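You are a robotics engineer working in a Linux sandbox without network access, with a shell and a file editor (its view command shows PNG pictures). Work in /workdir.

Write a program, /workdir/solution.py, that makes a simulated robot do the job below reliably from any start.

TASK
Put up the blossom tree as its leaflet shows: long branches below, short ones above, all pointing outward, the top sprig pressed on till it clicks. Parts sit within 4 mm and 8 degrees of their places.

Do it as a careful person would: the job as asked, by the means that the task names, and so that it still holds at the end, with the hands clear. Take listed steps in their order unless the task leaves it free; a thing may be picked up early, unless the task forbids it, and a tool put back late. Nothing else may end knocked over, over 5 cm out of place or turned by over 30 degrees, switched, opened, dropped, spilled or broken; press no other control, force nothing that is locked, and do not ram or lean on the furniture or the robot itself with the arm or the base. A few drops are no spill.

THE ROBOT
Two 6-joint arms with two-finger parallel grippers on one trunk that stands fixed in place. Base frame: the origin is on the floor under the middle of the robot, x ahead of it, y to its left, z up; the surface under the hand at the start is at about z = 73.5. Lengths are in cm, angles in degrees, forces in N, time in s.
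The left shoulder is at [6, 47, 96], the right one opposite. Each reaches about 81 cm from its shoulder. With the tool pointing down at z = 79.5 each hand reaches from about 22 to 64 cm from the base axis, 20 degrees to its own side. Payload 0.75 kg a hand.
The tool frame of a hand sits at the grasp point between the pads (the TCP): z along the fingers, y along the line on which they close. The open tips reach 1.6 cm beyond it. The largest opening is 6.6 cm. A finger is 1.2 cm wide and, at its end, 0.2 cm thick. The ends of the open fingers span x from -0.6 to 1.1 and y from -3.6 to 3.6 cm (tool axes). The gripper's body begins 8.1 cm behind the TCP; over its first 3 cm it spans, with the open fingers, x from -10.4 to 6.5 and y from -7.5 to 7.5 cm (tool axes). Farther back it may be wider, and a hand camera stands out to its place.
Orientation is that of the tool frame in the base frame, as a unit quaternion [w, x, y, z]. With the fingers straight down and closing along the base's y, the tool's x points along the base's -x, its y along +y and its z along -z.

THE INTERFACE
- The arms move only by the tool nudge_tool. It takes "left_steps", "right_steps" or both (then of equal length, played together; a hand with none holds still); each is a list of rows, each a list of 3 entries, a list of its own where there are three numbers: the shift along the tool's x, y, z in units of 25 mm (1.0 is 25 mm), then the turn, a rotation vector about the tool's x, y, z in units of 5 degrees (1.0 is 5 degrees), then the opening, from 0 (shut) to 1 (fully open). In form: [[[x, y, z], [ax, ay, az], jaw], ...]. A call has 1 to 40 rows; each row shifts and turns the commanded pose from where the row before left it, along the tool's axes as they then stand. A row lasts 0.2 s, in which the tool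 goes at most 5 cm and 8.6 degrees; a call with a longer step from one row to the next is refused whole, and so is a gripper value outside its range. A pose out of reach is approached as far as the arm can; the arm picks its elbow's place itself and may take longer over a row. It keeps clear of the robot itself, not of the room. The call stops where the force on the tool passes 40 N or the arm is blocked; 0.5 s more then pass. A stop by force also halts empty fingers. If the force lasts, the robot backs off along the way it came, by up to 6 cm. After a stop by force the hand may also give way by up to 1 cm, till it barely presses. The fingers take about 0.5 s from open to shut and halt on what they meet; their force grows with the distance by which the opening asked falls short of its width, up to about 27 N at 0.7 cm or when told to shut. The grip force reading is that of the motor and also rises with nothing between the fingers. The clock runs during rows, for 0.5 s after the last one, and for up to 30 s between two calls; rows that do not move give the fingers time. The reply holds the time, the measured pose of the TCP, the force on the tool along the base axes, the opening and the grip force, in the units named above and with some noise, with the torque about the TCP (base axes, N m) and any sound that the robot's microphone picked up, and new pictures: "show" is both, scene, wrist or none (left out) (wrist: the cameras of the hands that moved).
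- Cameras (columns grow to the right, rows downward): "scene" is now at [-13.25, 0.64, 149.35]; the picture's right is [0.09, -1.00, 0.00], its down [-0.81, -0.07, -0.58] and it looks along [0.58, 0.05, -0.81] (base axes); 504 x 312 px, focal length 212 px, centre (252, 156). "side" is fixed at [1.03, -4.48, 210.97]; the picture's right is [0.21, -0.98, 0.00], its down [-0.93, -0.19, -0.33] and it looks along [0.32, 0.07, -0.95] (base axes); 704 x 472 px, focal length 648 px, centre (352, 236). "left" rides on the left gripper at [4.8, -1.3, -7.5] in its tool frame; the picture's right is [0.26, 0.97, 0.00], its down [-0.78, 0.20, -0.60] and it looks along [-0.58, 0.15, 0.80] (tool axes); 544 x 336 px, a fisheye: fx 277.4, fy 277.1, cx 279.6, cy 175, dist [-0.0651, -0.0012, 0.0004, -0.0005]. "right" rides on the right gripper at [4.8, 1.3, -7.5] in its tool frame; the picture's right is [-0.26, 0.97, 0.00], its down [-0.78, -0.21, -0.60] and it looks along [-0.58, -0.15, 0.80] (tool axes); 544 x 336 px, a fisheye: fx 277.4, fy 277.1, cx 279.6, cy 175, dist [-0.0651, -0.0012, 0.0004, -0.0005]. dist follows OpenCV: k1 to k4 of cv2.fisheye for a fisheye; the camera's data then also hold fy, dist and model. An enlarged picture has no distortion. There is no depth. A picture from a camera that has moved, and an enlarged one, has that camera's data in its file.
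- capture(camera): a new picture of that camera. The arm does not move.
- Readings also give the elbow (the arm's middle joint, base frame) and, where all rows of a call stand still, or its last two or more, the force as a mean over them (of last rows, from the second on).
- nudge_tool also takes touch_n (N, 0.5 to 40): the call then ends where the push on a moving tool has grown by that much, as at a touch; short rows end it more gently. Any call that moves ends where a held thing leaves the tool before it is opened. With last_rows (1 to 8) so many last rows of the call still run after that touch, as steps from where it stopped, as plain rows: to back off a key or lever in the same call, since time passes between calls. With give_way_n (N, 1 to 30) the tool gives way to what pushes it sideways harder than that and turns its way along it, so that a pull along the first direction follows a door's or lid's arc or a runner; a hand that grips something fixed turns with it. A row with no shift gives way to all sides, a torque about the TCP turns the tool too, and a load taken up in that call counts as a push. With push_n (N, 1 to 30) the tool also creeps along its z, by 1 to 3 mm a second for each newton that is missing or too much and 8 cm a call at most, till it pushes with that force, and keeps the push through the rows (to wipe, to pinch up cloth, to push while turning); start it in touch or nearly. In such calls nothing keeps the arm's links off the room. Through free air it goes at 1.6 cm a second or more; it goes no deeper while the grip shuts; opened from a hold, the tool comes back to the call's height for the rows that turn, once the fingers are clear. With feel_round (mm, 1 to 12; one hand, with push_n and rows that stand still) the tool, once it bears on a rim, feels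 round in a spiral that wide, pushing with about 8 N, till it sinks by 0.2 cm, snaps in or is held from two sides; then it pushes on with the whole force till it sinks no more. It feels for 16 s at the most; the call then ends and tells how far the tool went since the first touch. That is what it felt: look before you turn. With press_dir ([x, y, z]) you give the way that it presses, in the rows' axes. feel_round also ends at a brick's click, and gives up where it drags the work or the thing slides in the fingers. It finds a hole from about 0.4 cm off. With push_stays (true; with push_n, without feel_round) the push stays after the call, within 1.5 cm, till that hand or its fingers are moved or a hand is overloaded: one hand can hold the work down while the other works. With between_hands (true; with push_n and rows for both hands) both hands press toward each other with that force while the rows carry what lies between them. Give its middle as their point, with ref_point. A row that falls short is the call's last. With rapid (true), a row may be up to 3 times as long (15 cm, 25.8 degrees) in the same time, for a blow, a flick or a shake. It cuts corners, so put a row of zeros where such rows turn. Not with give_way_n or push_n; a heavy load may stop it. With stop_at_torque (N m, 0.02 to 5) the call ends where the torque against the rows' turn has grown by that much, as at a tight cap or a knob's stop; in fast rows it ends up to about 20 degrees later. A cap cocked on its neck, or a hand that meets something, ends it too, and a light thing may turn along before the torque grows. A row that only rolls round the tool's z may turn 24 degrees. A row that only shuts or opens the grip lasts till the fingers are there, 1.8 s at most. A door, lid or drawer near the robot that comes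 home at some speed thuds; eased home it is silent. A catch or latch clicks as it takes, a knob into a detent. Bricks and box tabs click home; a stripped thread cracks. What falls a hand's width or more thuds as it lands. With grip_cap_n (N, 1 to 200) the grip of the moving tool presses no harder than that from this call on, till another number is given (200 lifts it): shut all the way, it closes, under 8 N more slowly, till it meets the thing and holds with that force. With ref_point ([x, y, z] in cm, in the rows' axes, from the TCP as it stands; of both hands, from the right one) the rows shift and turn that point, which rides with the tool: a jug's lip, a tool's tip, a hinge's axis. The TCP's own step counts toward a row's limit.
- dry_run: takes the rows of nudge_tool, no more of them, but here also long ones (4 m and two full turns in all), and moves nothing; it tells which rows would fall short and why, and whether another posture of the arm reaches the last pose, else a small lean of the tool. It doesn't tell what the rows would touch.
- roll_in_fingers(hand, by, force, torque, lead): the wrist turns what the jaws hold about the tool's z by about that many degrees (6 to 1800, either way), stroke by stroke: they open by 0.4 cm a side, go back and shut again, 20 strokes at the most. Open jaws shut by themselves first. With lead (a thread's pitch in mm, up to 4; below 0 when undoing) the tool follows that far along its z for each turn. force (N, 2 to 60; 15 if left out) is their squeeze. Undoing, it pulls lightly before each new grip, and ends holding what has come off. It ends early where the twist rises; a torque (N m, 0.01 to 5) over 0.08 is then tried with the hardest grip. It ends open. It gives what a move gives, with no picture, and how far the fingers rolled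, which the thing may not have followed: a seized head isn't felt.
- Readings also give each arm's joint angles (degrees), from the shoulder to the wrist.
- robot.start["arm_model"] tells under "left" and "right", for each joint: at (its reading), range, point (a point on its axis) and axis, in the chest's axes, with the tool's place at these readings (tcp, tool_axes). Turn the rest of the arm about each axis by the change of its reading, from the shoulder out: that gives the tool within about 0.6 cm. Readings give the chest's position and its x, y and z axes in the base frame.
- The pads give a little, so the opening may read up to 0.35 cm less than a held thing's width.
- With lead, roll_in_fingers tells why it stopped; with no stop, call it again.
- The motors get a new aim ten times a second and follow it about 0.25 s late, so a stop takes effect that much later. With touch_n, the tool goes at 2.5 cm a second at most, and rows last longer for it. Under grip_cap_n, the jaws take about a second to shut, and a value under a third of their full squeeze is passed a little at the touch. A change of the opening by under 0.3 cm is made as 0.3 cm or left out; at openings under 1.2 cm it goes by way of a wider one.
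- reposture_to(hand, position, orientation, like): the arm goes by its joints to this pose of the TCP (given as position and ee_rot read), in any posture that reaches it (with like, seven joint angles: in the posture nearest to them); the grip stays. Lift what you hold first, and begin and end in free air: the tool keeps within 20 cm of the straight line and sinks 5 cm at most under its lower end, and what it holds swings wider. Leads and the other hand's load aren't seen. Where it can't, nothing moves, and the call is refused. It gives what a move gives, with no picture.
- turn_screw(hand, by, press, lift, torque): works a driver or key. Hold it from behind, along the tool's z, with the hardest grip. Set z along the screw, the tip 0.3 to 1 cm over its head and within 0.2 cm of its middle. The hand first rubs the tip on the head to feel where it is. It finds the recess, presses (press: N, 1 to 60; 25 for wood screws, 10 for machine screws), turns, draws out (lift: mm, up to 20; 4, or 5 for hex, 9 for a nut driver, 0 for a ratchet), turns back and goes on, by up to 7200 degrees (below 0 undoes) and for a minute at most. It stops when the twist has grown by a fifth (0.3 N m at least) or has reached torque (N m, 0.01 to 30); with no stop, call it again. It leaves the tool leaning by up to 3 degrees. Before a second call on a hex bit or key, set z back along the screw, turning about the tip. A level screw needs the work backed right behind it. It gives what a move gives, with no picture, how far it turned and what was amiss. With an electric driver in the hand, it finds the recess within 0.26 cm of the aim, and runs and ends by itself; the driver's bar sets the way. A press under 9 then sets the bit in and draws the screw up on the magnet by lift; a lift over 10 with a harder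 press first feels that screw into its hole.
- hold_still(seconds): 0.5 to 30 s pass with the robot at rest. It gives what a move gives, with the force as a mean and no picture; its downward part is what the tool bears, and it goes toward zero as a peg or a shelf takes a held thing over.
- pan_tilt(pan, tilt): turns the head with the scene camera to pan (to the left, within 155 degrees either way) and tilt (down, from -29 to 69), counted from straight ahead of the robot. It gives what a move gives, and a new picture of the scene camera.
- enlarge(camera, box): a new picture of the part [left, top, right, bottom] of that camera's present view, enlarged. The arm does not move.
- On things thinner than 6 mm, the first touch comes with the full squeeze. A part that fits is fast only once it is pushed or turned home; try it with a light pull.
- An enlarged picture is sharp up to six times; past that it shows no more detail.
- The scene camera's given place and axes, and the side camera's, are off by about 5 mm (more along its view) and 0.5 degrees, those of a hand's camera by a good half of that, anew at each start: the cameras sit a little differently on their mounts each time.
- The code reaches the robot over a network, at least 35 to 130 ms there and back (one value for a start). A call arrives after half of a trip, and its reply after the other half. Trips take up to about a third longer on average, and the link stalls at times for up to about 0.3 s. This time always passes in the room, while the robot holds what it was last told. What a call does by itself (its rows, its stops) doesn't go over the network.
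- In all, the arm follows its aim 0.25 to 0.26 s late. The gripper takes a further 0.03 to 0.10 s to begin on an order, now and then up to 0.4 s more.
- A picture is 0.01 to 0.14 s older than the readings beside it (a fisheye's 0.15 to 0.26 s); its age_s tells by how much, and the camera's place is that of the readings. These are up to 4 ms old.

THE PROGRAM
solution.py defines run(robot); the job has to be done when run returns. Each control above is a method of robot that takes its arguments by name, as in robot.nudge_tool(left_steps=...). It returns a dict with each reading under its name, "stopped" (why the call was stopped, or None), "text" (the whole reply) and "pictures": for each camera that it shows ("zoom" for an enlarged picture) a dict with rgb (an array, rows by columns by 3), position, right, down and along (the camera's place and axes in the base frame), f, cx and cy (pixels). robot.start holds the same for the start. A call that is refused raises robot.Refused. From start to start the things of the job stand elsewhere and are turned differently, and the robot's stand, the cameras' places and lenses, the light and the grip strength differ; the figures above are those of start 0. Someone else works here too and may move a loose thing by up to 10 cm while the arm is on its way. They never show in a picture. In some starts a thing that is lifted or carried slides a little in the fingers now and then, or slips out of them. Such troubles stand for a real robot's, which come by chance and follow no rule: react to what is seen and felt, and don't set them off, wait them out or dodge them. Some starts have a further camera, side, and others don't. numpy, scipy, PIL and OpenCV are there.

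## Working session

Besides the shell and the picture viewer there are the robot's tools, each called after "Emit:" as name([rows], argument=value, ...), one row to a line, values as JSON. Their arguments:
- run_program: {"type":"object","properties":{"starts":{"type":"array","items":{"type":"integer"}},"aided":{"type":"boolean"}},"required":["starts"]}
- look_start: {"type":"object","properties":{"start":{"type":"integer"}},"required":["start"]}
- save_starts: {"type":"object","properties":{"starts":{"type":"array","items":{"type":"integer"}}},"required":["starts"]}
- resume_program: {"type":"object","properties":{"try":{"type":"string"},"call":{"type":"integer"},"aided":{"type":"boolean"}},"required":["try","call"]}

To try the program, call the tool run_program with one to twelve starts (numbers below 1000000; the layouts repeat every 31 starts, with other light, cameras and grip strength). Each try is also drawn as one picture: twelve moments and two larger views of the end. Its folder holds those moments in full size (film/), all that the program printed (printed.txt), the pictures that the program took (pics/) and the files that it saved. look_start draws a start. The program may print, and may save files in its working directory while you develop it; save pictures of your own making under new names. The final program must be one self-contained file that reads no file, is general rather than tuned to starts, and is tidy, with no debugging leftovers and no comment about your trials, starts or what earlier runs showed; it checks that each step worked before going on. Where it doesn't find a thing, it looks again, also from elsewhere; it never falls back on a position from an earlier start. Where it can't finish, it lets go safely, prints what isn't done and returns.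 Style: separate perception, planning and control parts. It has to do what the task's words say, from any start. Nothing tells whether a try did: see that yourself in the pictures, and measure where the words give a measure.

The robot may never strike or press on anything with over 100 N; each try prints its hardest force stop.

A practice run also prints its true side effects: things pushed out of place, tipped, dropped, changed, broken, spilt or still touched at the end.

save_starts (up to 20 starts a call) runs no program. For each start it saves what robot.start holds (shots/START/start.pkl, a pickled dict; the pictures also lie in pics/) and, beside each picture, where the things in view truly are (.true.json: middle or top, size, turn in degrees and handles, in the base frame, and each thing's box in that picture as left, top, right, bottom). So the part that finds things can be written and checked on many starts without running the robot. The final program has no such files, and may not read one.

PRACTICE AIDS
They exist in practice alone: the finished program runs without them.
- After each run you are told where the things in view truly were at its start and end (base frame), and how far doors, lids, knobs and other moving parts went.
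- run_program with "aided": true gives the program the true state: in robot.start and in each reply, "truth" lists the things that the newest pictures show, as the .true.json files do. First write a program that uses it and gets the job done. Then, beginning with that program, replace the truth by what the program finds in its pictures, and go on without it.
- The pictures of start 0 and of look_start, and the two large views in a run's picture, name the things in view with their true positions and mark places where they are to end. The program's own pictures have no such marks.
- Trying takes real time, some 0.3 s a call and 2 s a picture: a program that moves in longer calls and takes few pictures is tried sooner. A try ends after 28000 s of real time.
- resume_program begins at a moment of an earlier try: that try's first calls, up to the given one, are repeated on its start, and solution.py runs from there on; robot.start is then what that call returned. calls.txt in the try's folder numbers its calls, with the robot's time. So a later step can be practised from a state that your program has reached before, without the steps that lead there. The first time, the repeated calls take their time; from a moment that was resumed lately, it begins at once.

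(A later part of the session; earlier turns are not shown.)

View /workdir/runs/025_start3/film.png

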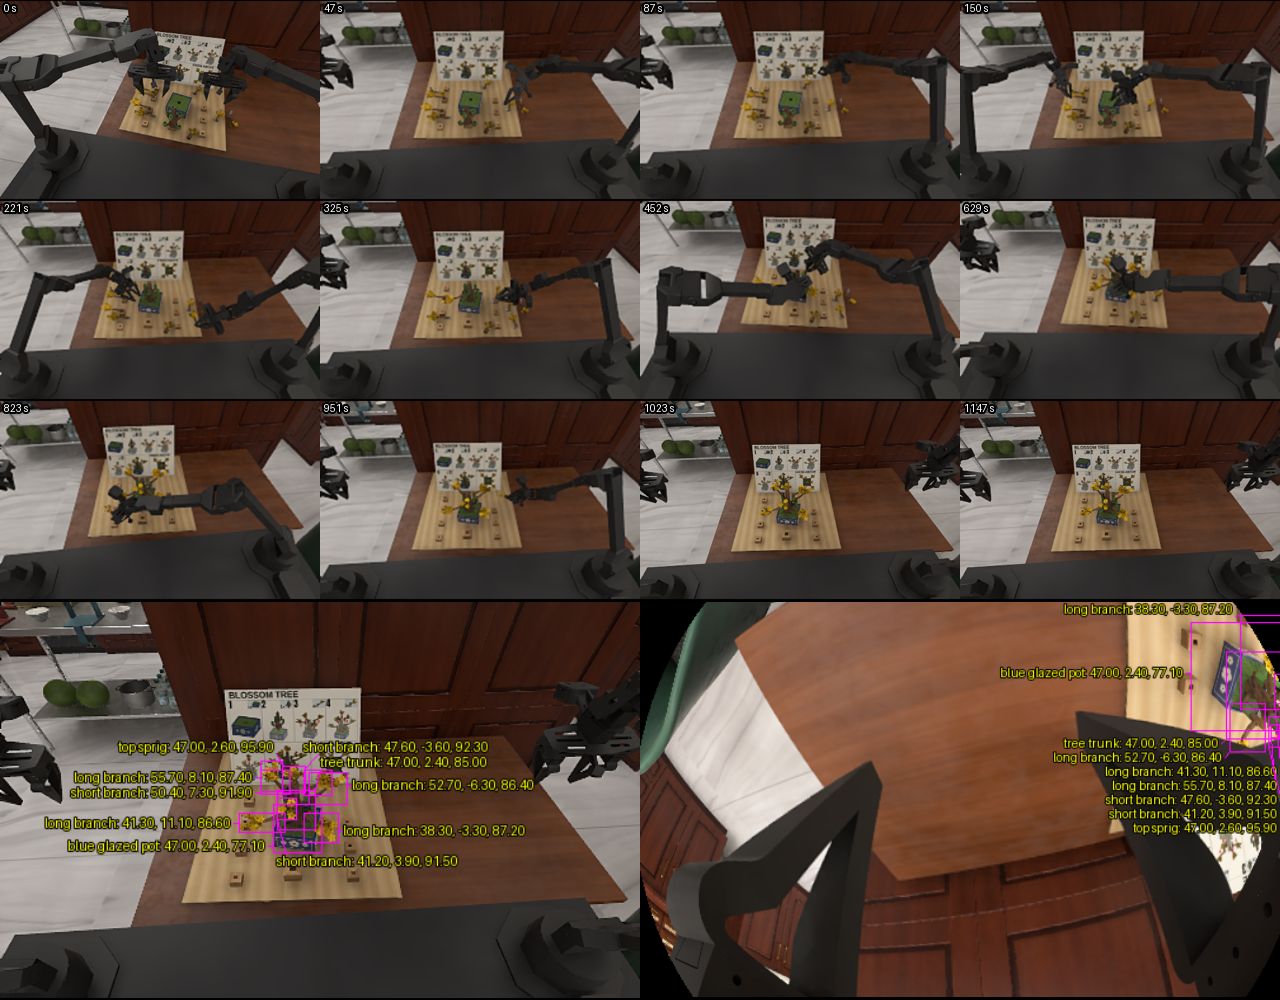

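```bash
cd /workdir && sed -n 437,470p runs/025_start3/log.txt | cut -c1-220; echo; sed -n 474,563p runs/025_start8/log.txt | cut -c1-220
```

```text
[571 977s] insert sprig  [ 37  51  33  32  87 -68]
[571 977s]  park right
[577 993s]  obs l:sp 4/10 r:sp 7/9 s:sp 4/6 l:tr 54/72 r:tr 11/45 s:tr 46/58 -> sprig 0.06cm 1.0d  trunk 0.03cm 0.0d 
[577 993s]  offset [-0.32 -0.1   2.39] [0.3 0.9 0.5] F [-9.9, 6.7, -1.5]
[577 993s]  enter sprig 
[578 995s]   force left [12.9, -9.8, 0.6] follow
[581 995s]   obs l:sp 4/8 r:sp 6/8 s:sp 5/6 l:tr 51/68 r:tr 34/47 s:tr 43/56 -> sprig 0.08cm 1.7d  trunk 0.09cm 0.1d 
[581 995s]   offset [ 0.07 -0.07  1.75] [0.7 0.2 1.7] F [12.9, -9.8, 0.6]
[584 1000s]   force left [12.8, -10.4, 0.6] settle
[586 1004s]   settle 0.39 0.3d -> 0.31 0.4d in 4
[590 1006s]   obs l:sp 5/9 r:sp 6/8 s:sp 4/6 l:tr 44/64 r:tr 32/43 s:tr 40/51 -> sprig 0.05cm 2.1d  trunk 0.02cm 0.1d 
[590 1006s]   offset [ 0.02 -0.15  0.57] [ 0.1 -0.1  2.4] F [12.9, -9.2, 0.6]
[590 1006s]  fix sprig 
[594 1008s]   obs l:sp 4/10 r:sp 6/9 s:sp 4/5 l:tr 42/58 r:tr 32/44 s:tr 42/51 -> sprig 0.03cm 1.8d  trunk 0.03cm 0.1d 
[594 1008s]   offset [-0.02 -0.19  0.23] [-0.8  0.9  2. ] F [0.4, 0.1, 1.6]
[595 1010s]   slide push_home [-0.29  0.08 -0.51] 1.0d F [-9.9, 9.8, 0.1]
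[596 1012s]   !! nudge_tool None heard: snap
[596 1012s]   press -5.0 F [-4.8, 3.2, 3.8] [47.61  2.93 94.15]
[598 1014s]   !! nudge_tool None heard: pop
[598 1014s]   force left [13.0, -10.4, 1.3] grip
[598 1014s]   SETBACK the left arm can't reach that far
[598 1014s]   slide let_go [ 0.  -0.   4.5] 0.0d F [13.0, -10.4, 1.3]
[598 1014s] stand_clear
[598 1014s]  retreat left
[598 1014s]  retreat right
[598 1014s]  park right
[599 1018s]  park left
[600 1022s] survey
[613 1023s]  obs s:po 80/93 -> pot 0.02cm 0.1d 
[613 1023s]  obs s:tr 72/101 -> trunk 0.04cm 1.4d 
[613 1023s]  parts  sure 0 of 0
[613 1023s] ---- step sprig cpu 138
[613 1023s] search ['sprig']
[615 1030s]  parts sp[ 40 -20]/99? sure 0 of 1

[623 1046s] insert sprig  [ 39  48  38  25  79 -61]
[629 1059s]  obs l:sp 4/10 r:sp 7/11 s:sp 3/5 l:tr 61/81 r:tr 28/34 s:tr 40/53 -> sprig LOST trunk 0.03cm 0.1d 
[629 1059s]  obs l:sp 4/10 r:sp 7/11 s:sp 3/5 l:tr 61/81 r:tr 28/34 s:tr 40/53 -> sprig LOST trunk 0.03cm 0.1d 
[629 1059s]  offset [ 0.07 -0.05  2.53] [ 0.3 -0.1 -0.2] F [-0.4, -1.0, 1.9]
[633 1064s]  obs l:sp 4/10 r:sp 3/7 s:sp 3/5 l:tr 63/81 r:tr 41/52 s:tr 40/54 -> sprig LOST trunk 0.01cm 0.0d 
[633 1064s]  obs l:sp 4/10 r:sp 3/7 s:sp 4/5 l:tr 63/81 r:tr 41/52 s:tr 41/54 -> sprig LOST trunk 0.01cm 0.0d 
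[633 1064s]  offset [ 0.06 -0.    2.4 ] [ 0.4 -0.2 -0.2] F [0.5, 0.8, 1.7]
[637 1073s]  obs l:sp 3/10 r:sp 2/3 s:sp 3/5 l:tr 63/80 r:tr 43/51 s:tr 0/0 -> sprig LOST trunk 0.02cm 0.0d 
[637 1073s]  obs l:sp 4/9 r:sp 2/3 s:sp 3/5 l:tr 63/80 r:tr 43/51 s:tr 0/0 -> sprig LOST trunk 0.02cm 0.0d 
[637 1073s]  offset [0.05 0.04 2.22] [ 0.6 -0.3 -0.3] F [-0.7, 0.9, 1.1]
[637 1073s]  SETBACK the sprig and its seat can't be made out together
[637 1073s] stand_clear
[638 1076s]  shut left 1.89 27.2
[638 1076s]  retreat right
[638 1076s]  retreat left
[638 1076s]  park right
[641 1094s] survey
[651 1096s]  obs s:po 65/76 -> pot 0.07cm 0.1d 
[651 1096s]  obs s:tr 59/92 -> trunk 0.06cm 0.2d 
[651 1096s]  parts sp[42 25]/62? sure 0 of 1
[651 1096s] ---- step sprig cpu 145
[651 1096s] measure sprig
[653 1096s]  obs l:sp 4/8 s:sp 8/11 -> sprig 0.36cm 11.8d 
[653 1096s] seats [0. 0. 0. 0.]
[653 1096s] best_put 1.3
[653 1096s] insert sprig  [ 44  41  50  10  67 -19]
[658 1111s]  obs l:sp 4/8 r:sp 7/9 s:sp 0/0 l:tr 59/80 r:tr 56/70 s:tr 38/52 -> sprig 0.45cm 1.8d  trunk 0.04cm 0.3d 
[658 1111s]  offset [-0.46  0.08  2.78] [-0.  -0.6  1.2] F [-5.2, 6.2, -1.2]
[658 1111s]  enter sprig 
[662 1113s]   obs l:sp 3/8 r:sp 7/11 s:sp 0/0 l:tr 59/81 r:tr 54/69 s:tr 34/46 -> sprig 0.09cm 2.0d  trunk 0.02cm 0.0d 
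[662 1113s]   offset [-0.18  0.18  1.63] [-0.1 -0.6  2.2] F [9.0, -8.6, 0.4]
[667 1122s]   settle 0.11 0.3d -> 0.07 0.2d in 4
[671 1124s]   obs l:sp 3/9 r:sp 7/10 s:sp 1/1 l:tr 44/61 r:tr 49/63 s:tr 31/42 -> sprig LOST trunk 0.01cm 0.2d 
[671 1124s]   obs l:sp 3/9 r:sp 8/10 s:sp 1/1 l:tr 44/61 r:tr 49/63 s:tr 31/42 -> sprig 0.27cm 5.0d  trunk 0.01cm 0.2d 
[671 1124s]   offset [-0.29  0.15  0.71] [1.6 0.7 4.9] F [1.1, -0.7, 2.1]
[671 1124s]  fix sprig 
[672 1127s]   slide push_home [-0.43  0.03 -0.34] 0.9d F [-1.1, 1.1, 2.2]
[675 1127s]   obs l:sp 3/10 r:sp 7/10 s:sp 1/3 l:tr 38/55 r:tr 47/63 s:tr 32/43 -> sprig LOST trunk 0.04cm 0.2d 
[675 1127s]   obs l:sp 2/10 r:sp 7/9 s:sp 2/4 l:tr 38/55 r:tr 47/63 s:tr 32/43 -> sprig LOST trunk 0.04cm 0.2d 
[675 1127s]   offset [-0.27  0.11  0.35] [0.  0.9 0.1] F [-1.1, 1.1, 2.2]
[676 1131s]   slide push_home [-0.59  0.03 -0.49] 1.3d F [3.9, -5.0, 9.7]
[679 1131s]   obs l:sp 3/9 r:sp 8/10 s:sp 2/4 l:tr 42/57 r:tr 48/64 s:tr 33/43 -> sprig LOST trunk 0.04cm 0.2d 
[679 1131s]   obs l:sp 2/7 r:sp 8/11 s:sp 2/6 l:tr 42/56 r:tr 48/64 s:tr 33/43 -> sprig LOST trunk 0.04cm 0.2d 
[679 1131s]   offset [-0.31  0.09  0.32] [0.  1.5 0.1] F [3.9, -5.0, 9.7]
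[680 1134s]   slide push_home [-0.64 -0.04 -0.8 ] 1.4d F [-6.8, 4.1, 7.9]
[683 1134s]   obs l:sp 2/9 r:sp 8/10 s:sp 1/4 l:tr 41/58 r:tr 48/63 s:tr 32/43 -> sprig LOST trunk 0.01cm 0.1d 
[683 1134s]   obs l:sp 2/9 r:sp 6/10 s:sp 2/4 l:tr 41/58 r:tr 48/63 s:tr 32/43 -> sprig LOST trunk 0.01cm 0.1d 
[683 1134s]   offset [-0.29  0.1   0.31] [ 0.2  1.3 -0.1] F [-6.8, 4.1, 7.9]
[684 1138s]   press -5.0 F [-5.7, 5.0, 4.3] [48.21  2.69 93.93]
[685 1139s]   press -9.0 F [7.1, -6.5, 9.0] [48.09  2.83 93.94]
[686 1140s]   press -13.0 F [-3.4, 2.2, 13.3] [48.23  2.67 93.87]
[687 1142s]   force left [6.6, -6.7, 19.5] follow
[687 1142s]   press -17.0 F [6.6, -6.7, 19.5] [48.06  2.77 93.87]
[688 1143s]   force left [-2.5, 1.0, 22.1] follow
[688 1143s]   press -21.0 F [-2.5, 1.0, 22.1] [48.24  2.68 93.83]
[689 1144s]   force left [-1.7, -0.4, 21.5] follow
[689 1144s]   press -25.0 F [-1.7, -0.4, 21.5] [48.08  2.86 93.84]
[690 1146s]   force left [-9.3, 7.0, 28.0] follow
[690 1146s]   press -29.0 F [-9.3, 7.0, 28.0] [48.23  2.7  93.81]
[693 1150s]   slide let_go [0.12 0.38 0.32] 0.3d F [7.9, -8.1, 0.4]
[696 1150s]   obs l:tr 46/60 r:tr 52/67 s:tr 35/48 -> trunk 0.04cm 0.3d 
[696 1150s]   obs l:sp 9/9 r:sp 8/8 s:sp 10/11 -> sprig 0.15cm 0.3d 
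[696 1150s]   offset [-0.   -0.02  0.14] [0.1 0.3 0. ] F None
[696 1150s]   SETBACK the sprig is not home yet
[696 1150s] stand_clear
[696 1150s]  retreat left
[697 1154s]  retreat right
[697 1154s]  park right
[698 1159s]  park left
[699 1163s] survey
[709 1164s]  obs s:po 63/75 -> pot 0.04cm 0.1d 
[709 1164s]  obs s:tr 57/90 -> trunk 0.03cm 0.1d 
[709 1164s]  parts  sure 1 of 1
[709 1164s] ---- step sprig cpu 156
[709 1164s] push_in sprig left site0 cost 0.3
[710 1169s]  !! nudge_tool None heard: snap
[711 1169s]  obs l:sp 10/11 -> sprig 0.37cm 2.3d 
[711 1169s]  SETBACK the sprig has moved
[711 1169s] stand_clear
[711 1169s]  retreat left
[712 1172s]  retreat right
[712 1172s]  park right
[712 1172s]  park left
[713 1176s] survey
[723 1176s]  obs s:po 63/73 -> pot 0.02cm 0.1d 
[723 1176s]  obs s:tr 56/89 -> trunk 0.03cm 0.4d 
[723 1176s]  parts  sure 0 of 0
[723 1176s] ---- step sprig cpu 157
[723 1176s] search ['sprig']
[725 1182s]  parts lo[35 -4]/88? sure 0 of 1
```

```bash
cd /workdir && cat src/k_control.py; cat dev/probe.py
```

```text
from j_eyes import *
from i_grasps import *

# A joint rests off its command by a sag, and by a friction band against its last move; both grow with its load.
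SAG, SAG_SLOPE = np.radians([0, -0.12, 0, 0, 0, 0]), np.radians([0, -0.85, -0.95, -5.8, -3.5, 0])
BAND, BAND_SLOPE = np.radians([0.23, 0.18, 0.2, 0.09, 0.07, 0.15]), np.radians([0, 0.37, 0.35, 0.8, 0.7, 0])
CARRIED = np.array([[1.2, 1, 1], [1.2, 1, 1], [0, 1, 1], [0, 0, 1], [0, 0, 1], [0, 0, 1]])
STICK = np.radians([0.1, 0.25, 0.3, 0.45, 0.45, 0.3])
STIFFNESS = np.array([60.0, 250.0, 200.0, 25.0, 40.0, 12.0]) * 100
MOST_EXTRA, FULL_GRIP, LIGHT_GRIP = np.radians(1.2), 200, 12


class Link:
    """The robot's controls; it keeps what the robot hears, and turns a refusal into a setback."""

    def __init__(self, robot):
        self.robot, self.start, self.sounds = robot, robot.start, ""

    def __getattr__(self, control):
        def call(**arguments):
            try:
                reply = getattr(self.robot, control)(**arguments)
            except self.robot.Refused as refusal:
                raise Setback(f"{control} was refused: {refusal}") from None
            self.sounds += "".join(text for text in reply["text"].splitlines() if text.startswith("heard"))
            return reply
        return call


def lag(hand, q):
    """The sag and the friction band of each joint."""
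    T, axes, points = chain(hand, q)
    masses = np.stack([points[2], points[3], apply(T, [-1, 0, -12])])
    load = -(np.cross(axes[:, None], masses - points[:, None])[..., 2] * CARRIED).sum(1) / 100
    return SAG + SAG_SLOPE * load, BAND + BAND_SLOPE * np.abs(load)


class Arm:
    """Drives one arm in joint space, allowing for the sag and friction of its soft joints."""

    def __init__(self, robot, room, hand):
        self.robot, self.room, self.hand = robot, room, hand
        self.take(robot.start)
        self.asked, self.extra, self.aim, self.adrift = FULL_OPENING, np.zeros(6), self.read, True

    def take(self, reply):
        """Keep a reply's readings; the joint readings are refined by the finer reading of the position."""
        for hand in HANDS:
            q = np.radians(np.delete(reply[hand + "_joint angles"], 2))
            tcp = forward(hand, q)[:3, 3]
            J = jacobian(hand, q, tcp)[:3]
            self.room.joints[hand] = q + J.T @ np.linalg.solve(J @ J.T + 400 * np.eye(3), reply[hand + "_position"] - tcp)
            self.room.openings[hand] = reply[hand + "_grip_width"]

    @property
    def read(self):
        return self.room.joints[self.hand]

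    @property
    def q(self):
        return self.room.posture(self.hand)

    @property
    def tool(self):
        return self.room.tool(self.hand)

    def rows(self, aims, pace):
        """Rows of the robot's steps that lead the command through these joint angles."""
        rows, last = [], self.aim
        for aim in aims:
            count = 1 + int(np.abs(aim - last).max() / np.radians(11 * pace))
            while True:
                T = forward(self.hand, np.linspace(last, aim, count + 1))
                step = inv(T[:-1]) @ T[1:]
                turns = np.degrees(rotvec(step[:, :3, :3]))
                excess = max(np.linalg.norm(step[:, :3, 3], axis=1).max() / 4.0, np.linalg.norm(turns, axis=1).max() / 8.4) / pace
                if excess <= 1:
                    break
                count = max(count + 1, int(count * excess))
            rows += [[(s[:3, 3] / 2.5).tolist(), (w / 5).tolist(), self.asked / FULL_OPENING] for s, w in zip(step, turns)]
            last = aim
        return rows

    def command(self, aims, pace=1.0, rest=0, **options):
        rows = self.rows(list(aims) + [aims[-1]] * rest, pace)
        for first in range(0, len(rows), 40):
            self.adrift, adrift = True, self.adrift
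            reply = self.robot.nudge_tool(**{self.hand + "_steps": rows[first:first + 40]}, **options)
            self.take(reply)
            if reply["stopped"]:
                self.aim, self.extra = self.read + lag(self.hand, self.read)[0], np.zeros(6)
                raise Setback(f"the {self.hand} arm stopped: {reply['stopped']}")
            self.adrift = adrift
        self.aim = np.array(aims[-1])

    def learn(self, extra, gain):
        """Correct the model of the joints' lag; too large a correction means that the command has drifted."""
        self.extra = np.clip(self.extra + gain * np.clip(extra - self.extra, -MOST_EXTRA, MOST_EXTRA), -MOST_EXTRA, MOST_EXTRA)
        self.adrift = self.adrift or np.abs(extra).max() > 1.5 * MOST_EXTRA

    def follow(self, path, pace=1.0, rest=1, corners=False, free=True, force=None):
        """Go through joint waypoints, the first being where the arm is; a force (point, vector) is led in on the way."""
        path, before = np.array(path) - self.room.belief.value["joints", self.hand], self.read
        count, self.extra = len(path) - 1, self.extra * (not corners)
        ahead = path[np.minimum(np.arange(count) + (1 if corners else 3), count)] - path[:-1]
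        ahead[-1] = path[-1] - path[max(count - (1 if corners else 3), 0)]
        sense = np.clip(ahead / np.radians(0.06), -1, 1)
        sag, band = np.swapaxes([lag(self.hand, q) for q in path[1:]], 0, 1)
        aims = path[1:] + sag + sense * band + self.extra
        if force is not None:
            aims += np.linspace(0, 1, count + 1)[1:, None] * (force[1] @ jacobian(self.hand, self.q, force[0])[:3]) / STIFFNESS
        self.command(np.repeat(aims, 2, 0)[:-1] if corners else aims, pace, rest)
        if free:
            sag, band = lag(self.hand, self.read)
            sliding = (self.read - before) * np.trunc(sense[-1]) > np.radians(0.08)
            self.learn(np.where(sliding, self.aim - self.read - sag - sense[-1] * band, self.extra), 0.4 if corners else 0.7)

    def glide(self, path, goal, slack, **options):
        """Go through close joint waypoints that lead to a goal; the tool has to end within `slack` of it."""
        if apart(forward(self.hand, path[-1]), goal)[0] > 0.3 or not in_range(path[-1], 2) or np.abs(np.diff(path, axis=0)).max() > 0.3:
            raise Setback(f"the {self.hand} arm can't reach that far")
        self.follow(path, **options)
        if apart(self.tool, goal)[0] > slack:
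            raise Setback(f"the {self.hand} hand was held up on its way")

    def slide(self, goal, step=0.6, slack=1.0, **options):
        """Move the tool in a straight line."""
        self.glide(line(self.hand, self.q, goal, step), goal, slack, **options)

    def relax(self):
        """Stop pressing or pulling on what the hand holds."""
        self.follow([self.q, self.q], free=False)

    def settle(self, goal, away, point, tolerance):
        """Bring a point of the tool to where the goal has it: come up anew from the side `away`, allowing for the last miss."""
        target = nearest_posture(self.hand, goal, self.q)
        back = nearest_posture(self.hand, pose(p=0.3 * away) @ goal, target) - target
        target = target - self.room.belief.value["joints", self.hand]
        sense, (sag, band) = np.where(back < 0, 1, -1), lag(self.hand, target)
        wind = back - 2.2 * sense * (band + STICK)
        for _ in range(4):
            far, angle = apart(self.tool, goal, point)
            if far < tolerance and angle < 10 * tolerance:
                break
            self.command(target + sag + sense * band + self.extra + np.outer([1, 1, 0.64, 0.32, 0], wind), rest=1)
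            self.learn(self.extra + target - self.read, 0.7)

    def grip(self, opening, force=FULL_GRIP, rest=2):
        self.asked = min(opening, FULL_OPENING)
        self.command([self.aim], rest=rest + 5 * (force < FULL_GRIP), grip_cap_n=force)
        return self.room.openings[self.hand]

    def anchor(self):
        """Make the robot's command agree with ours again, where the arm is; only in free air."""
        self.aim, self.extra = self.read + lag(self.hand, self.read)[0], np.zeros(6)
        T, angles = forward(self.hand, self.aim), np.degrees(self.aim).tolist()
        quaternion = np.roll(Rotation.from_matrix(T[:3, :3]).as_quat(), 1)
        self.adrift = False
        with suppress(Setback):
            self.take(self.robot.reposture_to(hand=self.hand, position=T[:3, 3].tolist(), orientation=quaternion.tolist(),
                                              like=angles[:2] + [0.0] + angles[2:]))
# instrumentation for practice runs: log file, overlays, checkpoints
import sys,os,time,pickle,io,traceback
import numpy as np, cv2
import n_job as K
from n_job import *
np.set_printoptions(precision=2,suppress=True,linewidth=200)
CENTRE={'long':[5.3,0,2.35],'short':[2.95,-.3,2.2],'sprig':[0,0,3.6],'trunk':[0,0,8.35],'pot':[0,0,2.7]}
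S=dict(calls=0,t=0,n=0,truth=None,lengths=None,depth=0,reply=None)
def log(*a):
    with open('log.txt','a') as f: print(f"[{S['calls']} {S['t']:.0f}s]"+' '*S['depth'],*a,file=f)
class Spy:
    def __init__(s,robot): s._r=robot; s.start=robot.start; s.Refused=robot.Refused
    def __getattr__(s,name):
        def call(**k):
            try: r=getattr(s._r,name)(**k)
            except s.Refused as e: S['calls']+=1; log('!! refused',name,e); raise
            S['calls']+=1; S['t']=r.get('time_s',S['t'])
            if r.get('truth'): S['truth']=r['truth']['things'] if isinstance(r['truth'],dict) else r['truth']
            if 'time_s' in r and name!='enlarge': S['reply']=r
            odd=[l for l in r['text'].splitlines() if l.startswith('heard')]
            if r['stopped'] or any('heard' in l for l in odd): log('!!',name,r['stopped'],' | '.join(odd)[:300])
            return r
        return call
def draw(v,T,model,im=None,col=(255,0,255)):
    if im is None: im=v.smooth[:,:,::-1].astype(np.uint8).copy()
    X=model.outline(inv(T)[:3,3],3/v.scale)[0]; Y=apply(T,X); Y=Y[Y[:,2]>3]
    for u in v.pixel(Y): cv2.circle(im,(int(round(u[0])),int(round(u[1]))),0,col,-1)
    return im
def overlay(room,views,bodies,good,tag,poses=None):
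    ims=[]
    for v in views:
        im=v.smooth[:,:,::-1].astype(np.uint8).copy()
        for b in bodies:
            if room.known(b): draw(v,inv(room.belief.camera(v))@room.belief.place(b,v.joints),b.model,im,(255,0,255) if b in good else (255,255,0))
        ims.append(im if len(views)==1 and v.camera=='scene' else cv2.resize(im,(int(im.shape[1]*440/im.shape[0]),440),interpolation=cv2.INTER_AREA))
    if ims: os.makedirs('ov',exist_ok=True); cv2.imwrite(f"ov/{S['calls']:04d}_{tag}.jpg",np.hstack(ims),[cv2.IMWRITE_JPEG_QUALITY,88])
def versus(body,T):
    if not S['truth']: return ''
    c=apply(T,CENTRE[body.model.name]); ts=[t for t in S['truth'] if body.model.name in t['name']]
    if not ts: return ''
    t=min(ts,key=lambda t:norm(c-t['centre'])); return f"truth d{c-t['centre']} tilt {tilt_of(T):.1f}|{t['tilt']} yaw {yaw_of(T):.1f}|{t['yaw']}"
_trace=Belief.trace
def trace(self,pairs,guesses,*a):
    out=_trace(self,pairs,guesses,*a)
    if S['lengths'] is None: S['lengths']=' '.join(f"{p[0].camera[0]}:{p[1].model.name[:2]} {l[0]:.0f}/{l[1]:.0f}" for p,l in zip(pairs,out[1]))
    return out
Belief.trace=trace
_vinit=View.__init__
def vinit(self,*a): _vinit(self,*a); self.args=a
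View.__init__=vinit
def frozen(eyes,*a):
    f=io.BytesIO(); P(f).dump((eyes.room,a)); return f.getvalue()
def dump(state,views,tag):
    if S.get('offline'): return
    os.makedirs('dump',exist_ok=True)
    pickle.dump((state,[({**v.args[0],'rgb':cv2.imencode('.png',v.args[0]['rgb'])[1]},*v.args[1:]) for v in views]),open(f"dump/{S['calls']:04d}_{tag}.pkl",'wb'))
def undump(file):
    class U(pickle.Unpickler):
        def persistent_load(s,k): return MODELS[k]
    state,views=pickle.load(open(file,'rb')); room,a=U(io.BytesIO(state)).load(); E=Eyes.__new__(Eyes); E.room=room; S['offline']=True
    return E,[View({**v[0],'rgb':cv2.imdecode(v[0]['rgb'],1)},*v[1:]) for v in views],a
_observe=Eyes.observe
def observe(self,views,*bodies):
    R=self.room; before=[R.place(b) for b in bodies]; S['lengths']=None; state=frozen(self,*bodies); out=_observe(self,views,*bodies)
    if len(out)<len(bodies) and not S.get('quiet'): dump(state,views,'lost')
    if not S.get('quiet'):
        log('obs',S['lengths'],'->',' '.join(f"{b.model.name} {apart(R.place(b),T,b.model.shape.middle)[0]:.2f}cm {apart(R.place(b),T)[1]:.1f}d {versus(b,R.place(b))}" if b in out else f'{b.model.name} LOST' for b,T in zip(bodies,before)))
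        overlay(R,views,bodies,out,'_'.join(b.model.name for b in bodies))
    return out
Eyes.observe=observe
_find=Eyes.find_parts
def find_parts(self,views,*a,**k):
    R=self.room; old=[b for b in R.parts if b.sure]; dump(frozen(self,*a),views,'parts'); S['quiet']=True; _find(self,views,*a,**k); S['quiet']=False; new=[b for b in R.parts if b not in old or not b.sure]
    log('parts',' '.join(f"{b.model.name[:2]}{R.middle(b).round().astype(int)[:2]}/{tilt_of(R.place(b)):.0f}{'' if b.sure else '?'}" for b in (new if not a else [b for b in new if norm(R.middle(b)-a[0])<10])),f'sure {sum(b.sure for b in R.parts)} of {len(R.parts)}')
    overlay(R,views,R.parts+([] if a else [R.pot,R.trunk]),[b for b in R.parts if b.sure],'parts')
Eyes.find_parts=find_parts
def short(a):
    if isinstance(a,Body): return a.model.name
    if isinstance(a,Model): return a.name
    if isinstance(a,Grasp): return f'site{a.site}'+'R'*a.rough
    if isinstance(a,Pick): return f'{short(a.body)} {a.hand} {short(a.grasp)} cost {a.cost:.1f}'
    if isinstance(a,set): return str([m.name for m in a])
    if isinstance(a,np.ndarray): return str(np.degrees(a).round().astype(int)) if a.shape==(6,) else ''
    return f'{a:.1f}' if isinstance(a,float) else str(a) if isinstance(a,(str,int,np.integer)) else ''
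def traced(cls,*names):
    for name in names:
        def wrap_(f,name=name):
            def g(self,*a,**k):
                log(name,*[short(x) for x in a]); S['depth']+=1
                try: return f(self,*a,**k)
                finally: S['depth']-=1
            return g
        if hasattr(cls,name): setattr(cls,name,wrap_(getattr(cls,name)))
_settle=Arm.settle
def settle(self,goal,away,point,*a,**k):
    e=apart(self.tool,goal,point); n=S['calls']; _settle(self,goal,away,point,*a,**k); f=apart(self.tool,goal,point); log(f"settle {e[0]:.2f} {e[1]:.1f}d -> {f[0]:.2f} {f[1]:.1f}d in {S['calls']-n}")
Arm.settle=settle
_slide=Arm.slide
def slide(self,goal,*a,**k):
    try: _slide(self,goal,*a,**k)
    finally:
        e=apart(self.tool,goal)
        if e[0]>.45 or sys._getframe(1).f_code.co_name=='fetch' and 'free' in k: log('slide',sys._getframe(1).f_code.co_name,apply(inv(goal),self.tool[:3,3]),f'{e[1]:.1f}d F',S['reply'][self.hand+'_ft_force'])
Arm.slide=slide
_grip=Arm.grip
def grip(self,opening,*a,**k):
    out=_grip(self,opening,*a,**k)
    if opening==0: log('shut',self.hand,out,S['reply'][self.hand+'_gripper_force'])
    return out
Arm.grip=grip
_compare=Skills.compare
def compare(self,body,seat):
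    out=_compare(self,body,seat); R=self.room; d=inv(R.place(R.host(body.model))@seat)@R.place(body)
    log('offset',self.offset(body,seat),np.degrees(rotvec(d[:3,:3])).round(1),'F',body.hand and S['reply'][body.hand+'_ft_force']); return out
Skills.compare=compare
_follow=Arm.follow
def follow(self,*a,**k):
    _follow(self,*a,**k)
    if k.get('force'): log('press',k['force'][1][2],'F',S['reply'][self.hand+'_ft_force'],self.tool[:3,3])
Arm.follow=follow
_init=Setback.__init__
def init(self,*a): _init(self,*a); log('SETBACK',*a)
Setback.__init__=init
for _n in ('best_put','takes','seats','endangered'):
    def _w(f,n=_n):
        def g(self,*a,**k):
            t=time.process_time(); o=f(self,*a,**k)
            if n!='endangered' or o: log(n,f'{o[0]:.1f}' if n=='best_put' else f'{o.min():.1f}' if n=='takes' else [(b.model.name,self.room.middle(b).round()) for b in o] if n=='endangered' else np.array([x[0] for x in o])[:4])
            return o
        return g
    setattr(Planner,_n,_w(getattr(Planner,_n)))
MODELS={m.name:m for m in (POT,TRUNK,SPRIG,BOARD,LONG,SHORT)}
class P(pickle.Pickler):
    def persistent_id(s,o): return o.name if isinstance(o,Model) else 'robot' if type(o) is Link else None
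def save(job,tag=''):
    job.eyes.lenses={c:{**l,'rgb':np.zeros(l['rgb'].shape[:2]+(0,))} for c,l in job.eyes.lenses.items()}
    os.makedirs('ck',exist_ok=True); P(open(f"ck/{S['calls']}.pkl",'wb')).dump(job)
def restore(file,robot=None):
    link=robot and Link(Spy(robot))
    class U(pickle.Unpickler):
        def persistent_load(s,k): return link if k=='robot' else MODELS[k]
    S['calls']=int(os.path.basename(file)[:-4]); return U(open(file,'rb')).load()
_command=Arm.command
def command(self,aims,pace=1.0,rest=0,**k):
    b=(self.aim.copy(),self.read.copy(),self.extra.copy(),S['t'])
    try: return _command(self,aims,pace,rest,**k)
    finally:
        F=S['reply'][self.hand+'_ft_force']
        if norm(F)>16: log('force',self.hand,F,sys._getframe(2).f_code.co_name)
        with open('cmds.pkl','ab') as f: pickle.dump(dict(hand=self.hand,aims=np.array(aims),aim0=b[0],read0=b[1],extra=b[2],t0=b[3],read=self.read.copy(),t=S['t'],call=S['calls'],rest=rest,by=sys._getframe(1).f_code.co_name,force=F),f)
Arm.command=command
_anchor=Arm.anchor
def anchor(self): log('anchor',self.hand,np.degrees(self.extra)); _anchor(self)
Arm.anchor=anchor
traced(Moves,'park','retreat'); traced(Skills,'pick_up','measure','hand_over','insert','lay_down','fix','enter','draw_out','push_in','slide_tree'); traced(Job,'survey','inspect','search','stand_clear')
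_advance=Job.advance
def advance(self): save(self); log('---- step',short(self.room.due()),f'cpu {time.process_time():.0f}'); _advance(self)
Job.advance=advance
def main(robot,resume=None,prepare=None):
    t0=time.time(); J=restore(resume,robot) if resume else Job(Spy(robot))
    try:
        if not resume: J.swing_aside()
        if prepare: prepare(J)
        J.work(); print('DONE')
    except (Impasse,Setback) as e: print('Giving up',e); J.give_up()
    except Exception as e: log(traceback.format_exc()); print(repr(e))
    save(J); R=J.room
    print('off',' '.join('%.2f/%.1f'%(apart(T,PLACES[k][1])[0],tilt_of(T) if k==7 else apart(T,PLACES[k][1])[1]) for k,T in sorted(R.mounted.items())),'cpu',round(time.process_time()),'wall',round(time.time()-t0))
```

```bash
cd /workdir && for r in runs/01[2-9]_* runs/02[015]_*; do echo == $r; grep -hE "press |heard: (snap|pop)|not home|fix sprig" $r/log.txt 2>/dev/null | cut -c1-120; done; ls runs/025_start8/ov | tail -40; ls runs/025_start3/ov | tail -40
```

```text
== runs/012_start11
== runs/012_start18
== runs/012_start6
== runs/013_start18
== runs/014_start18
== runs/015_start18
== runs/016_start11
== runs/017_start6
== runs/018_start0
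[448 759s]  fix sprig 
[450 763s]   press -5.0 F [3.9, -8.1, 2.7] [53.65  0.14 94.17]
[451 764s]   !! nudge_tool None heard: snap
[451 764s]   press -9.0 F [-1.7, 3.7, 10.1] [53.67  0.17 94.05]
== runs/018_start10
[794 1382s]  fix sprig 
[796 1385s]   press -5.0 F [-2.5, -0.1, 4.2] [53.55  5.86 94.14]
[797 1387s]   !! nudge_tool None heard: snap
[797 1387s]   press -9.0 F [-3.3, 2.5, 9.7] [53.58  5.78 94.02]
== runs/018_start17
[646 1099s]  fix sprig 
[648 1103s]   press -5.0 F [-1.6, 1.2, 0.1] [49.58  6.52 93.82]
[649 1104s]   !! nudge_tool None heard: snap
[649 1104s]   press -9.0 F [2.1, -0.9, 10.5] [49.54  6.59 93.69]
== runs/019_start17
== runs/020_start32
== runs/021_start1
[859 1413s]  fix sprig 
[861 1416s]   !! nudge_tool None heard: snap
[861 1416s]   press -5.0 F [-0.3, -1.9, 8.3] [49.79 -5.46 94.26]
== runs/021_start13
[487 819s]  fix sprig 
[489 823s]   press -5.0 F [-8.1, -6.9, 1.6] [53.46 -7.92 94.64]
[490 824s]   !! nudge_tool None heard: snap
[490 824s]   press -9.0 F [-0.3, 0.1, 10.9] [53.54 -7.89 94.52]
== runs/021_start19
[716 1316s]  fix sprig 
[718 1320s]   press -5.0 F [0.6, 0.6, 2.0] [50.42 -7.25 94.07]
[719 1321s]   !! nudge_tool None heard: snap
[719 1321s]   press -9.0 F [1.9, 0.3, 11.7] [50.46 -7.28 93.96]
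== runs/021_start4
[816 1441s]  fix sprig 
[818 1444s]   press -5.0 F [3.8, 1.1, 4.1] [ 56.72 -31.96  94.15]
[819 1446s]   !! nudge_tool None heard: snap
[819 1446s]   press -9.0 F [1.2, -0.5, 11.7] [ 56.7  -31.9   94.05]
== runs/025_start2
[639 1141s]  fix sprig 
[641 1145s]   press -5.0 F [-0.1, 0.0, 0.4] [51.52 -2.58 94.32]
[642 1146s]   !! nudge_tool None heard: snap
[642 1146s]   press -9.0 F [-1.9, -0.3, 10.5] [51.7  -2.47 94.17]
== runs/025_start3
[590 1006s]  fix sprig 
[596 1012s]   !! nudge_tool None heard: snap
[596 1012s]   press -5.0 F [-4.8, 3.2, 3.8] [47.61  2.93 94.15]
[598 1014s]   !! nudge_tool None heard: pop
== runs/025_start5
[521 923s]  fix sprig 
[523 927s]   press -5.0 F [5.2, 6.7, 3.0] [53.82 -8.72 94.13]
[524 928s]   !! nudge_tool None heard: snap
[524 928s]   press -9.0 F [2.3, 1.7, 11.9] [53.85 -8.76 94.04]
== runs/025_start8
[671 1124s]  fix sprig 
[684 1138s]   press -5.0 F [-5.7, 5.0, 4.3] [48.21  2.69 93.93]
[685 1139s]   press -9.0 F [7.1, -6.5, 9.0] [48.09  2.83 93.94]
[686 1140s]   press -13.0 F [-3.4, 2.2, 13.3] [48.23  2.67 93.87]
[687 1142s]   press -17.0 F [6.6, -6.7, 19.5] [48.06  2.77 93.87]
[688 1143s]   press -21.0 F [-2.5, 1.0, 22.1] [48.24  2.68 93.83]
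[689 1144s]   press -25.0 F [-1.7, -0.4, 21.5] [48.08  2.86 93.84]
[690 1146s]   press -29.0 F [-9.3, 7.0, 28.0] [48.23  2.7  93.81]
[696 1150s]   SETBACK the sprig is not home yet
[710 1169s]  !! nudge_tool None heard: snap
0725_parts.jpg
0729_parts.jpg
0731_parts.jpg
0733_parts.jpg
0735_parts.jpg
0737_parts.jpg
0739_parts.jpg
0743_parts.jpg
0745_parts.jpg
0747_parts.jpg
0749_parts.jpg
0751_parts.jpg
0753_parts.jpg
0757_parts.jpg
0761_parts.jpg
0763_parts.jpg
0765_parts.jpg
0768_parts.jpg
0770_parts.jpg
0772_parts.jpg
0774_parts.jpg
0776_parts.jpg
0778_parts.jpg
0780_parts.jpg
0782_parts.jpg
0786_parts.jpg
0790_parts.jpg
0792_parts.jpg
0794_parts.jpg
0796_parts.jpg
0798_parts.jpg
0802_parts.jpg
0806_parts.jpg
0808_parts.jpg
0812_parts.jpg
0816_parts.jpg
0818_parts.jpg
0820_parts.jpg
0822_parts.jpg
0824_parts.jpg
0625_parts.jpg
0627_parts.jpg
0629_parts.jpg
0631_parts.jpg
0633_parts.jpg
0635_parts.jpg
0637_parts.jpg
0639_parts.jpg
0641_parts.jpg
0643_parts.jpg
0645_parts.jpg
0647_parts.jpg
0649_parts.jpg
0651_parts.jpg
0653_parts.jpg
0655_parts.jpg
0657_parts.jpg
0659_parts.jpg
0661_parts.jpg
0663_parts.jpg
0665_parts.jpg
0667_parts.jpg
0669_parts.jpg
0673_parts.jpg
0675_parts.jpg
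0677_parts.jpg
0679_parts.jpg
0681_parts.jpg
0683_parts.jpg
0687_parts.jpg
0689_parts.jpg
0691_parts.jpg
0693_parts.jpg
0697_parts.jpg
0699_parts.jpg
0701_parts.jpg
0703_parts.jpg
0705_parts.jpg
0707_parts.jpg
0709_parts.jpg
```

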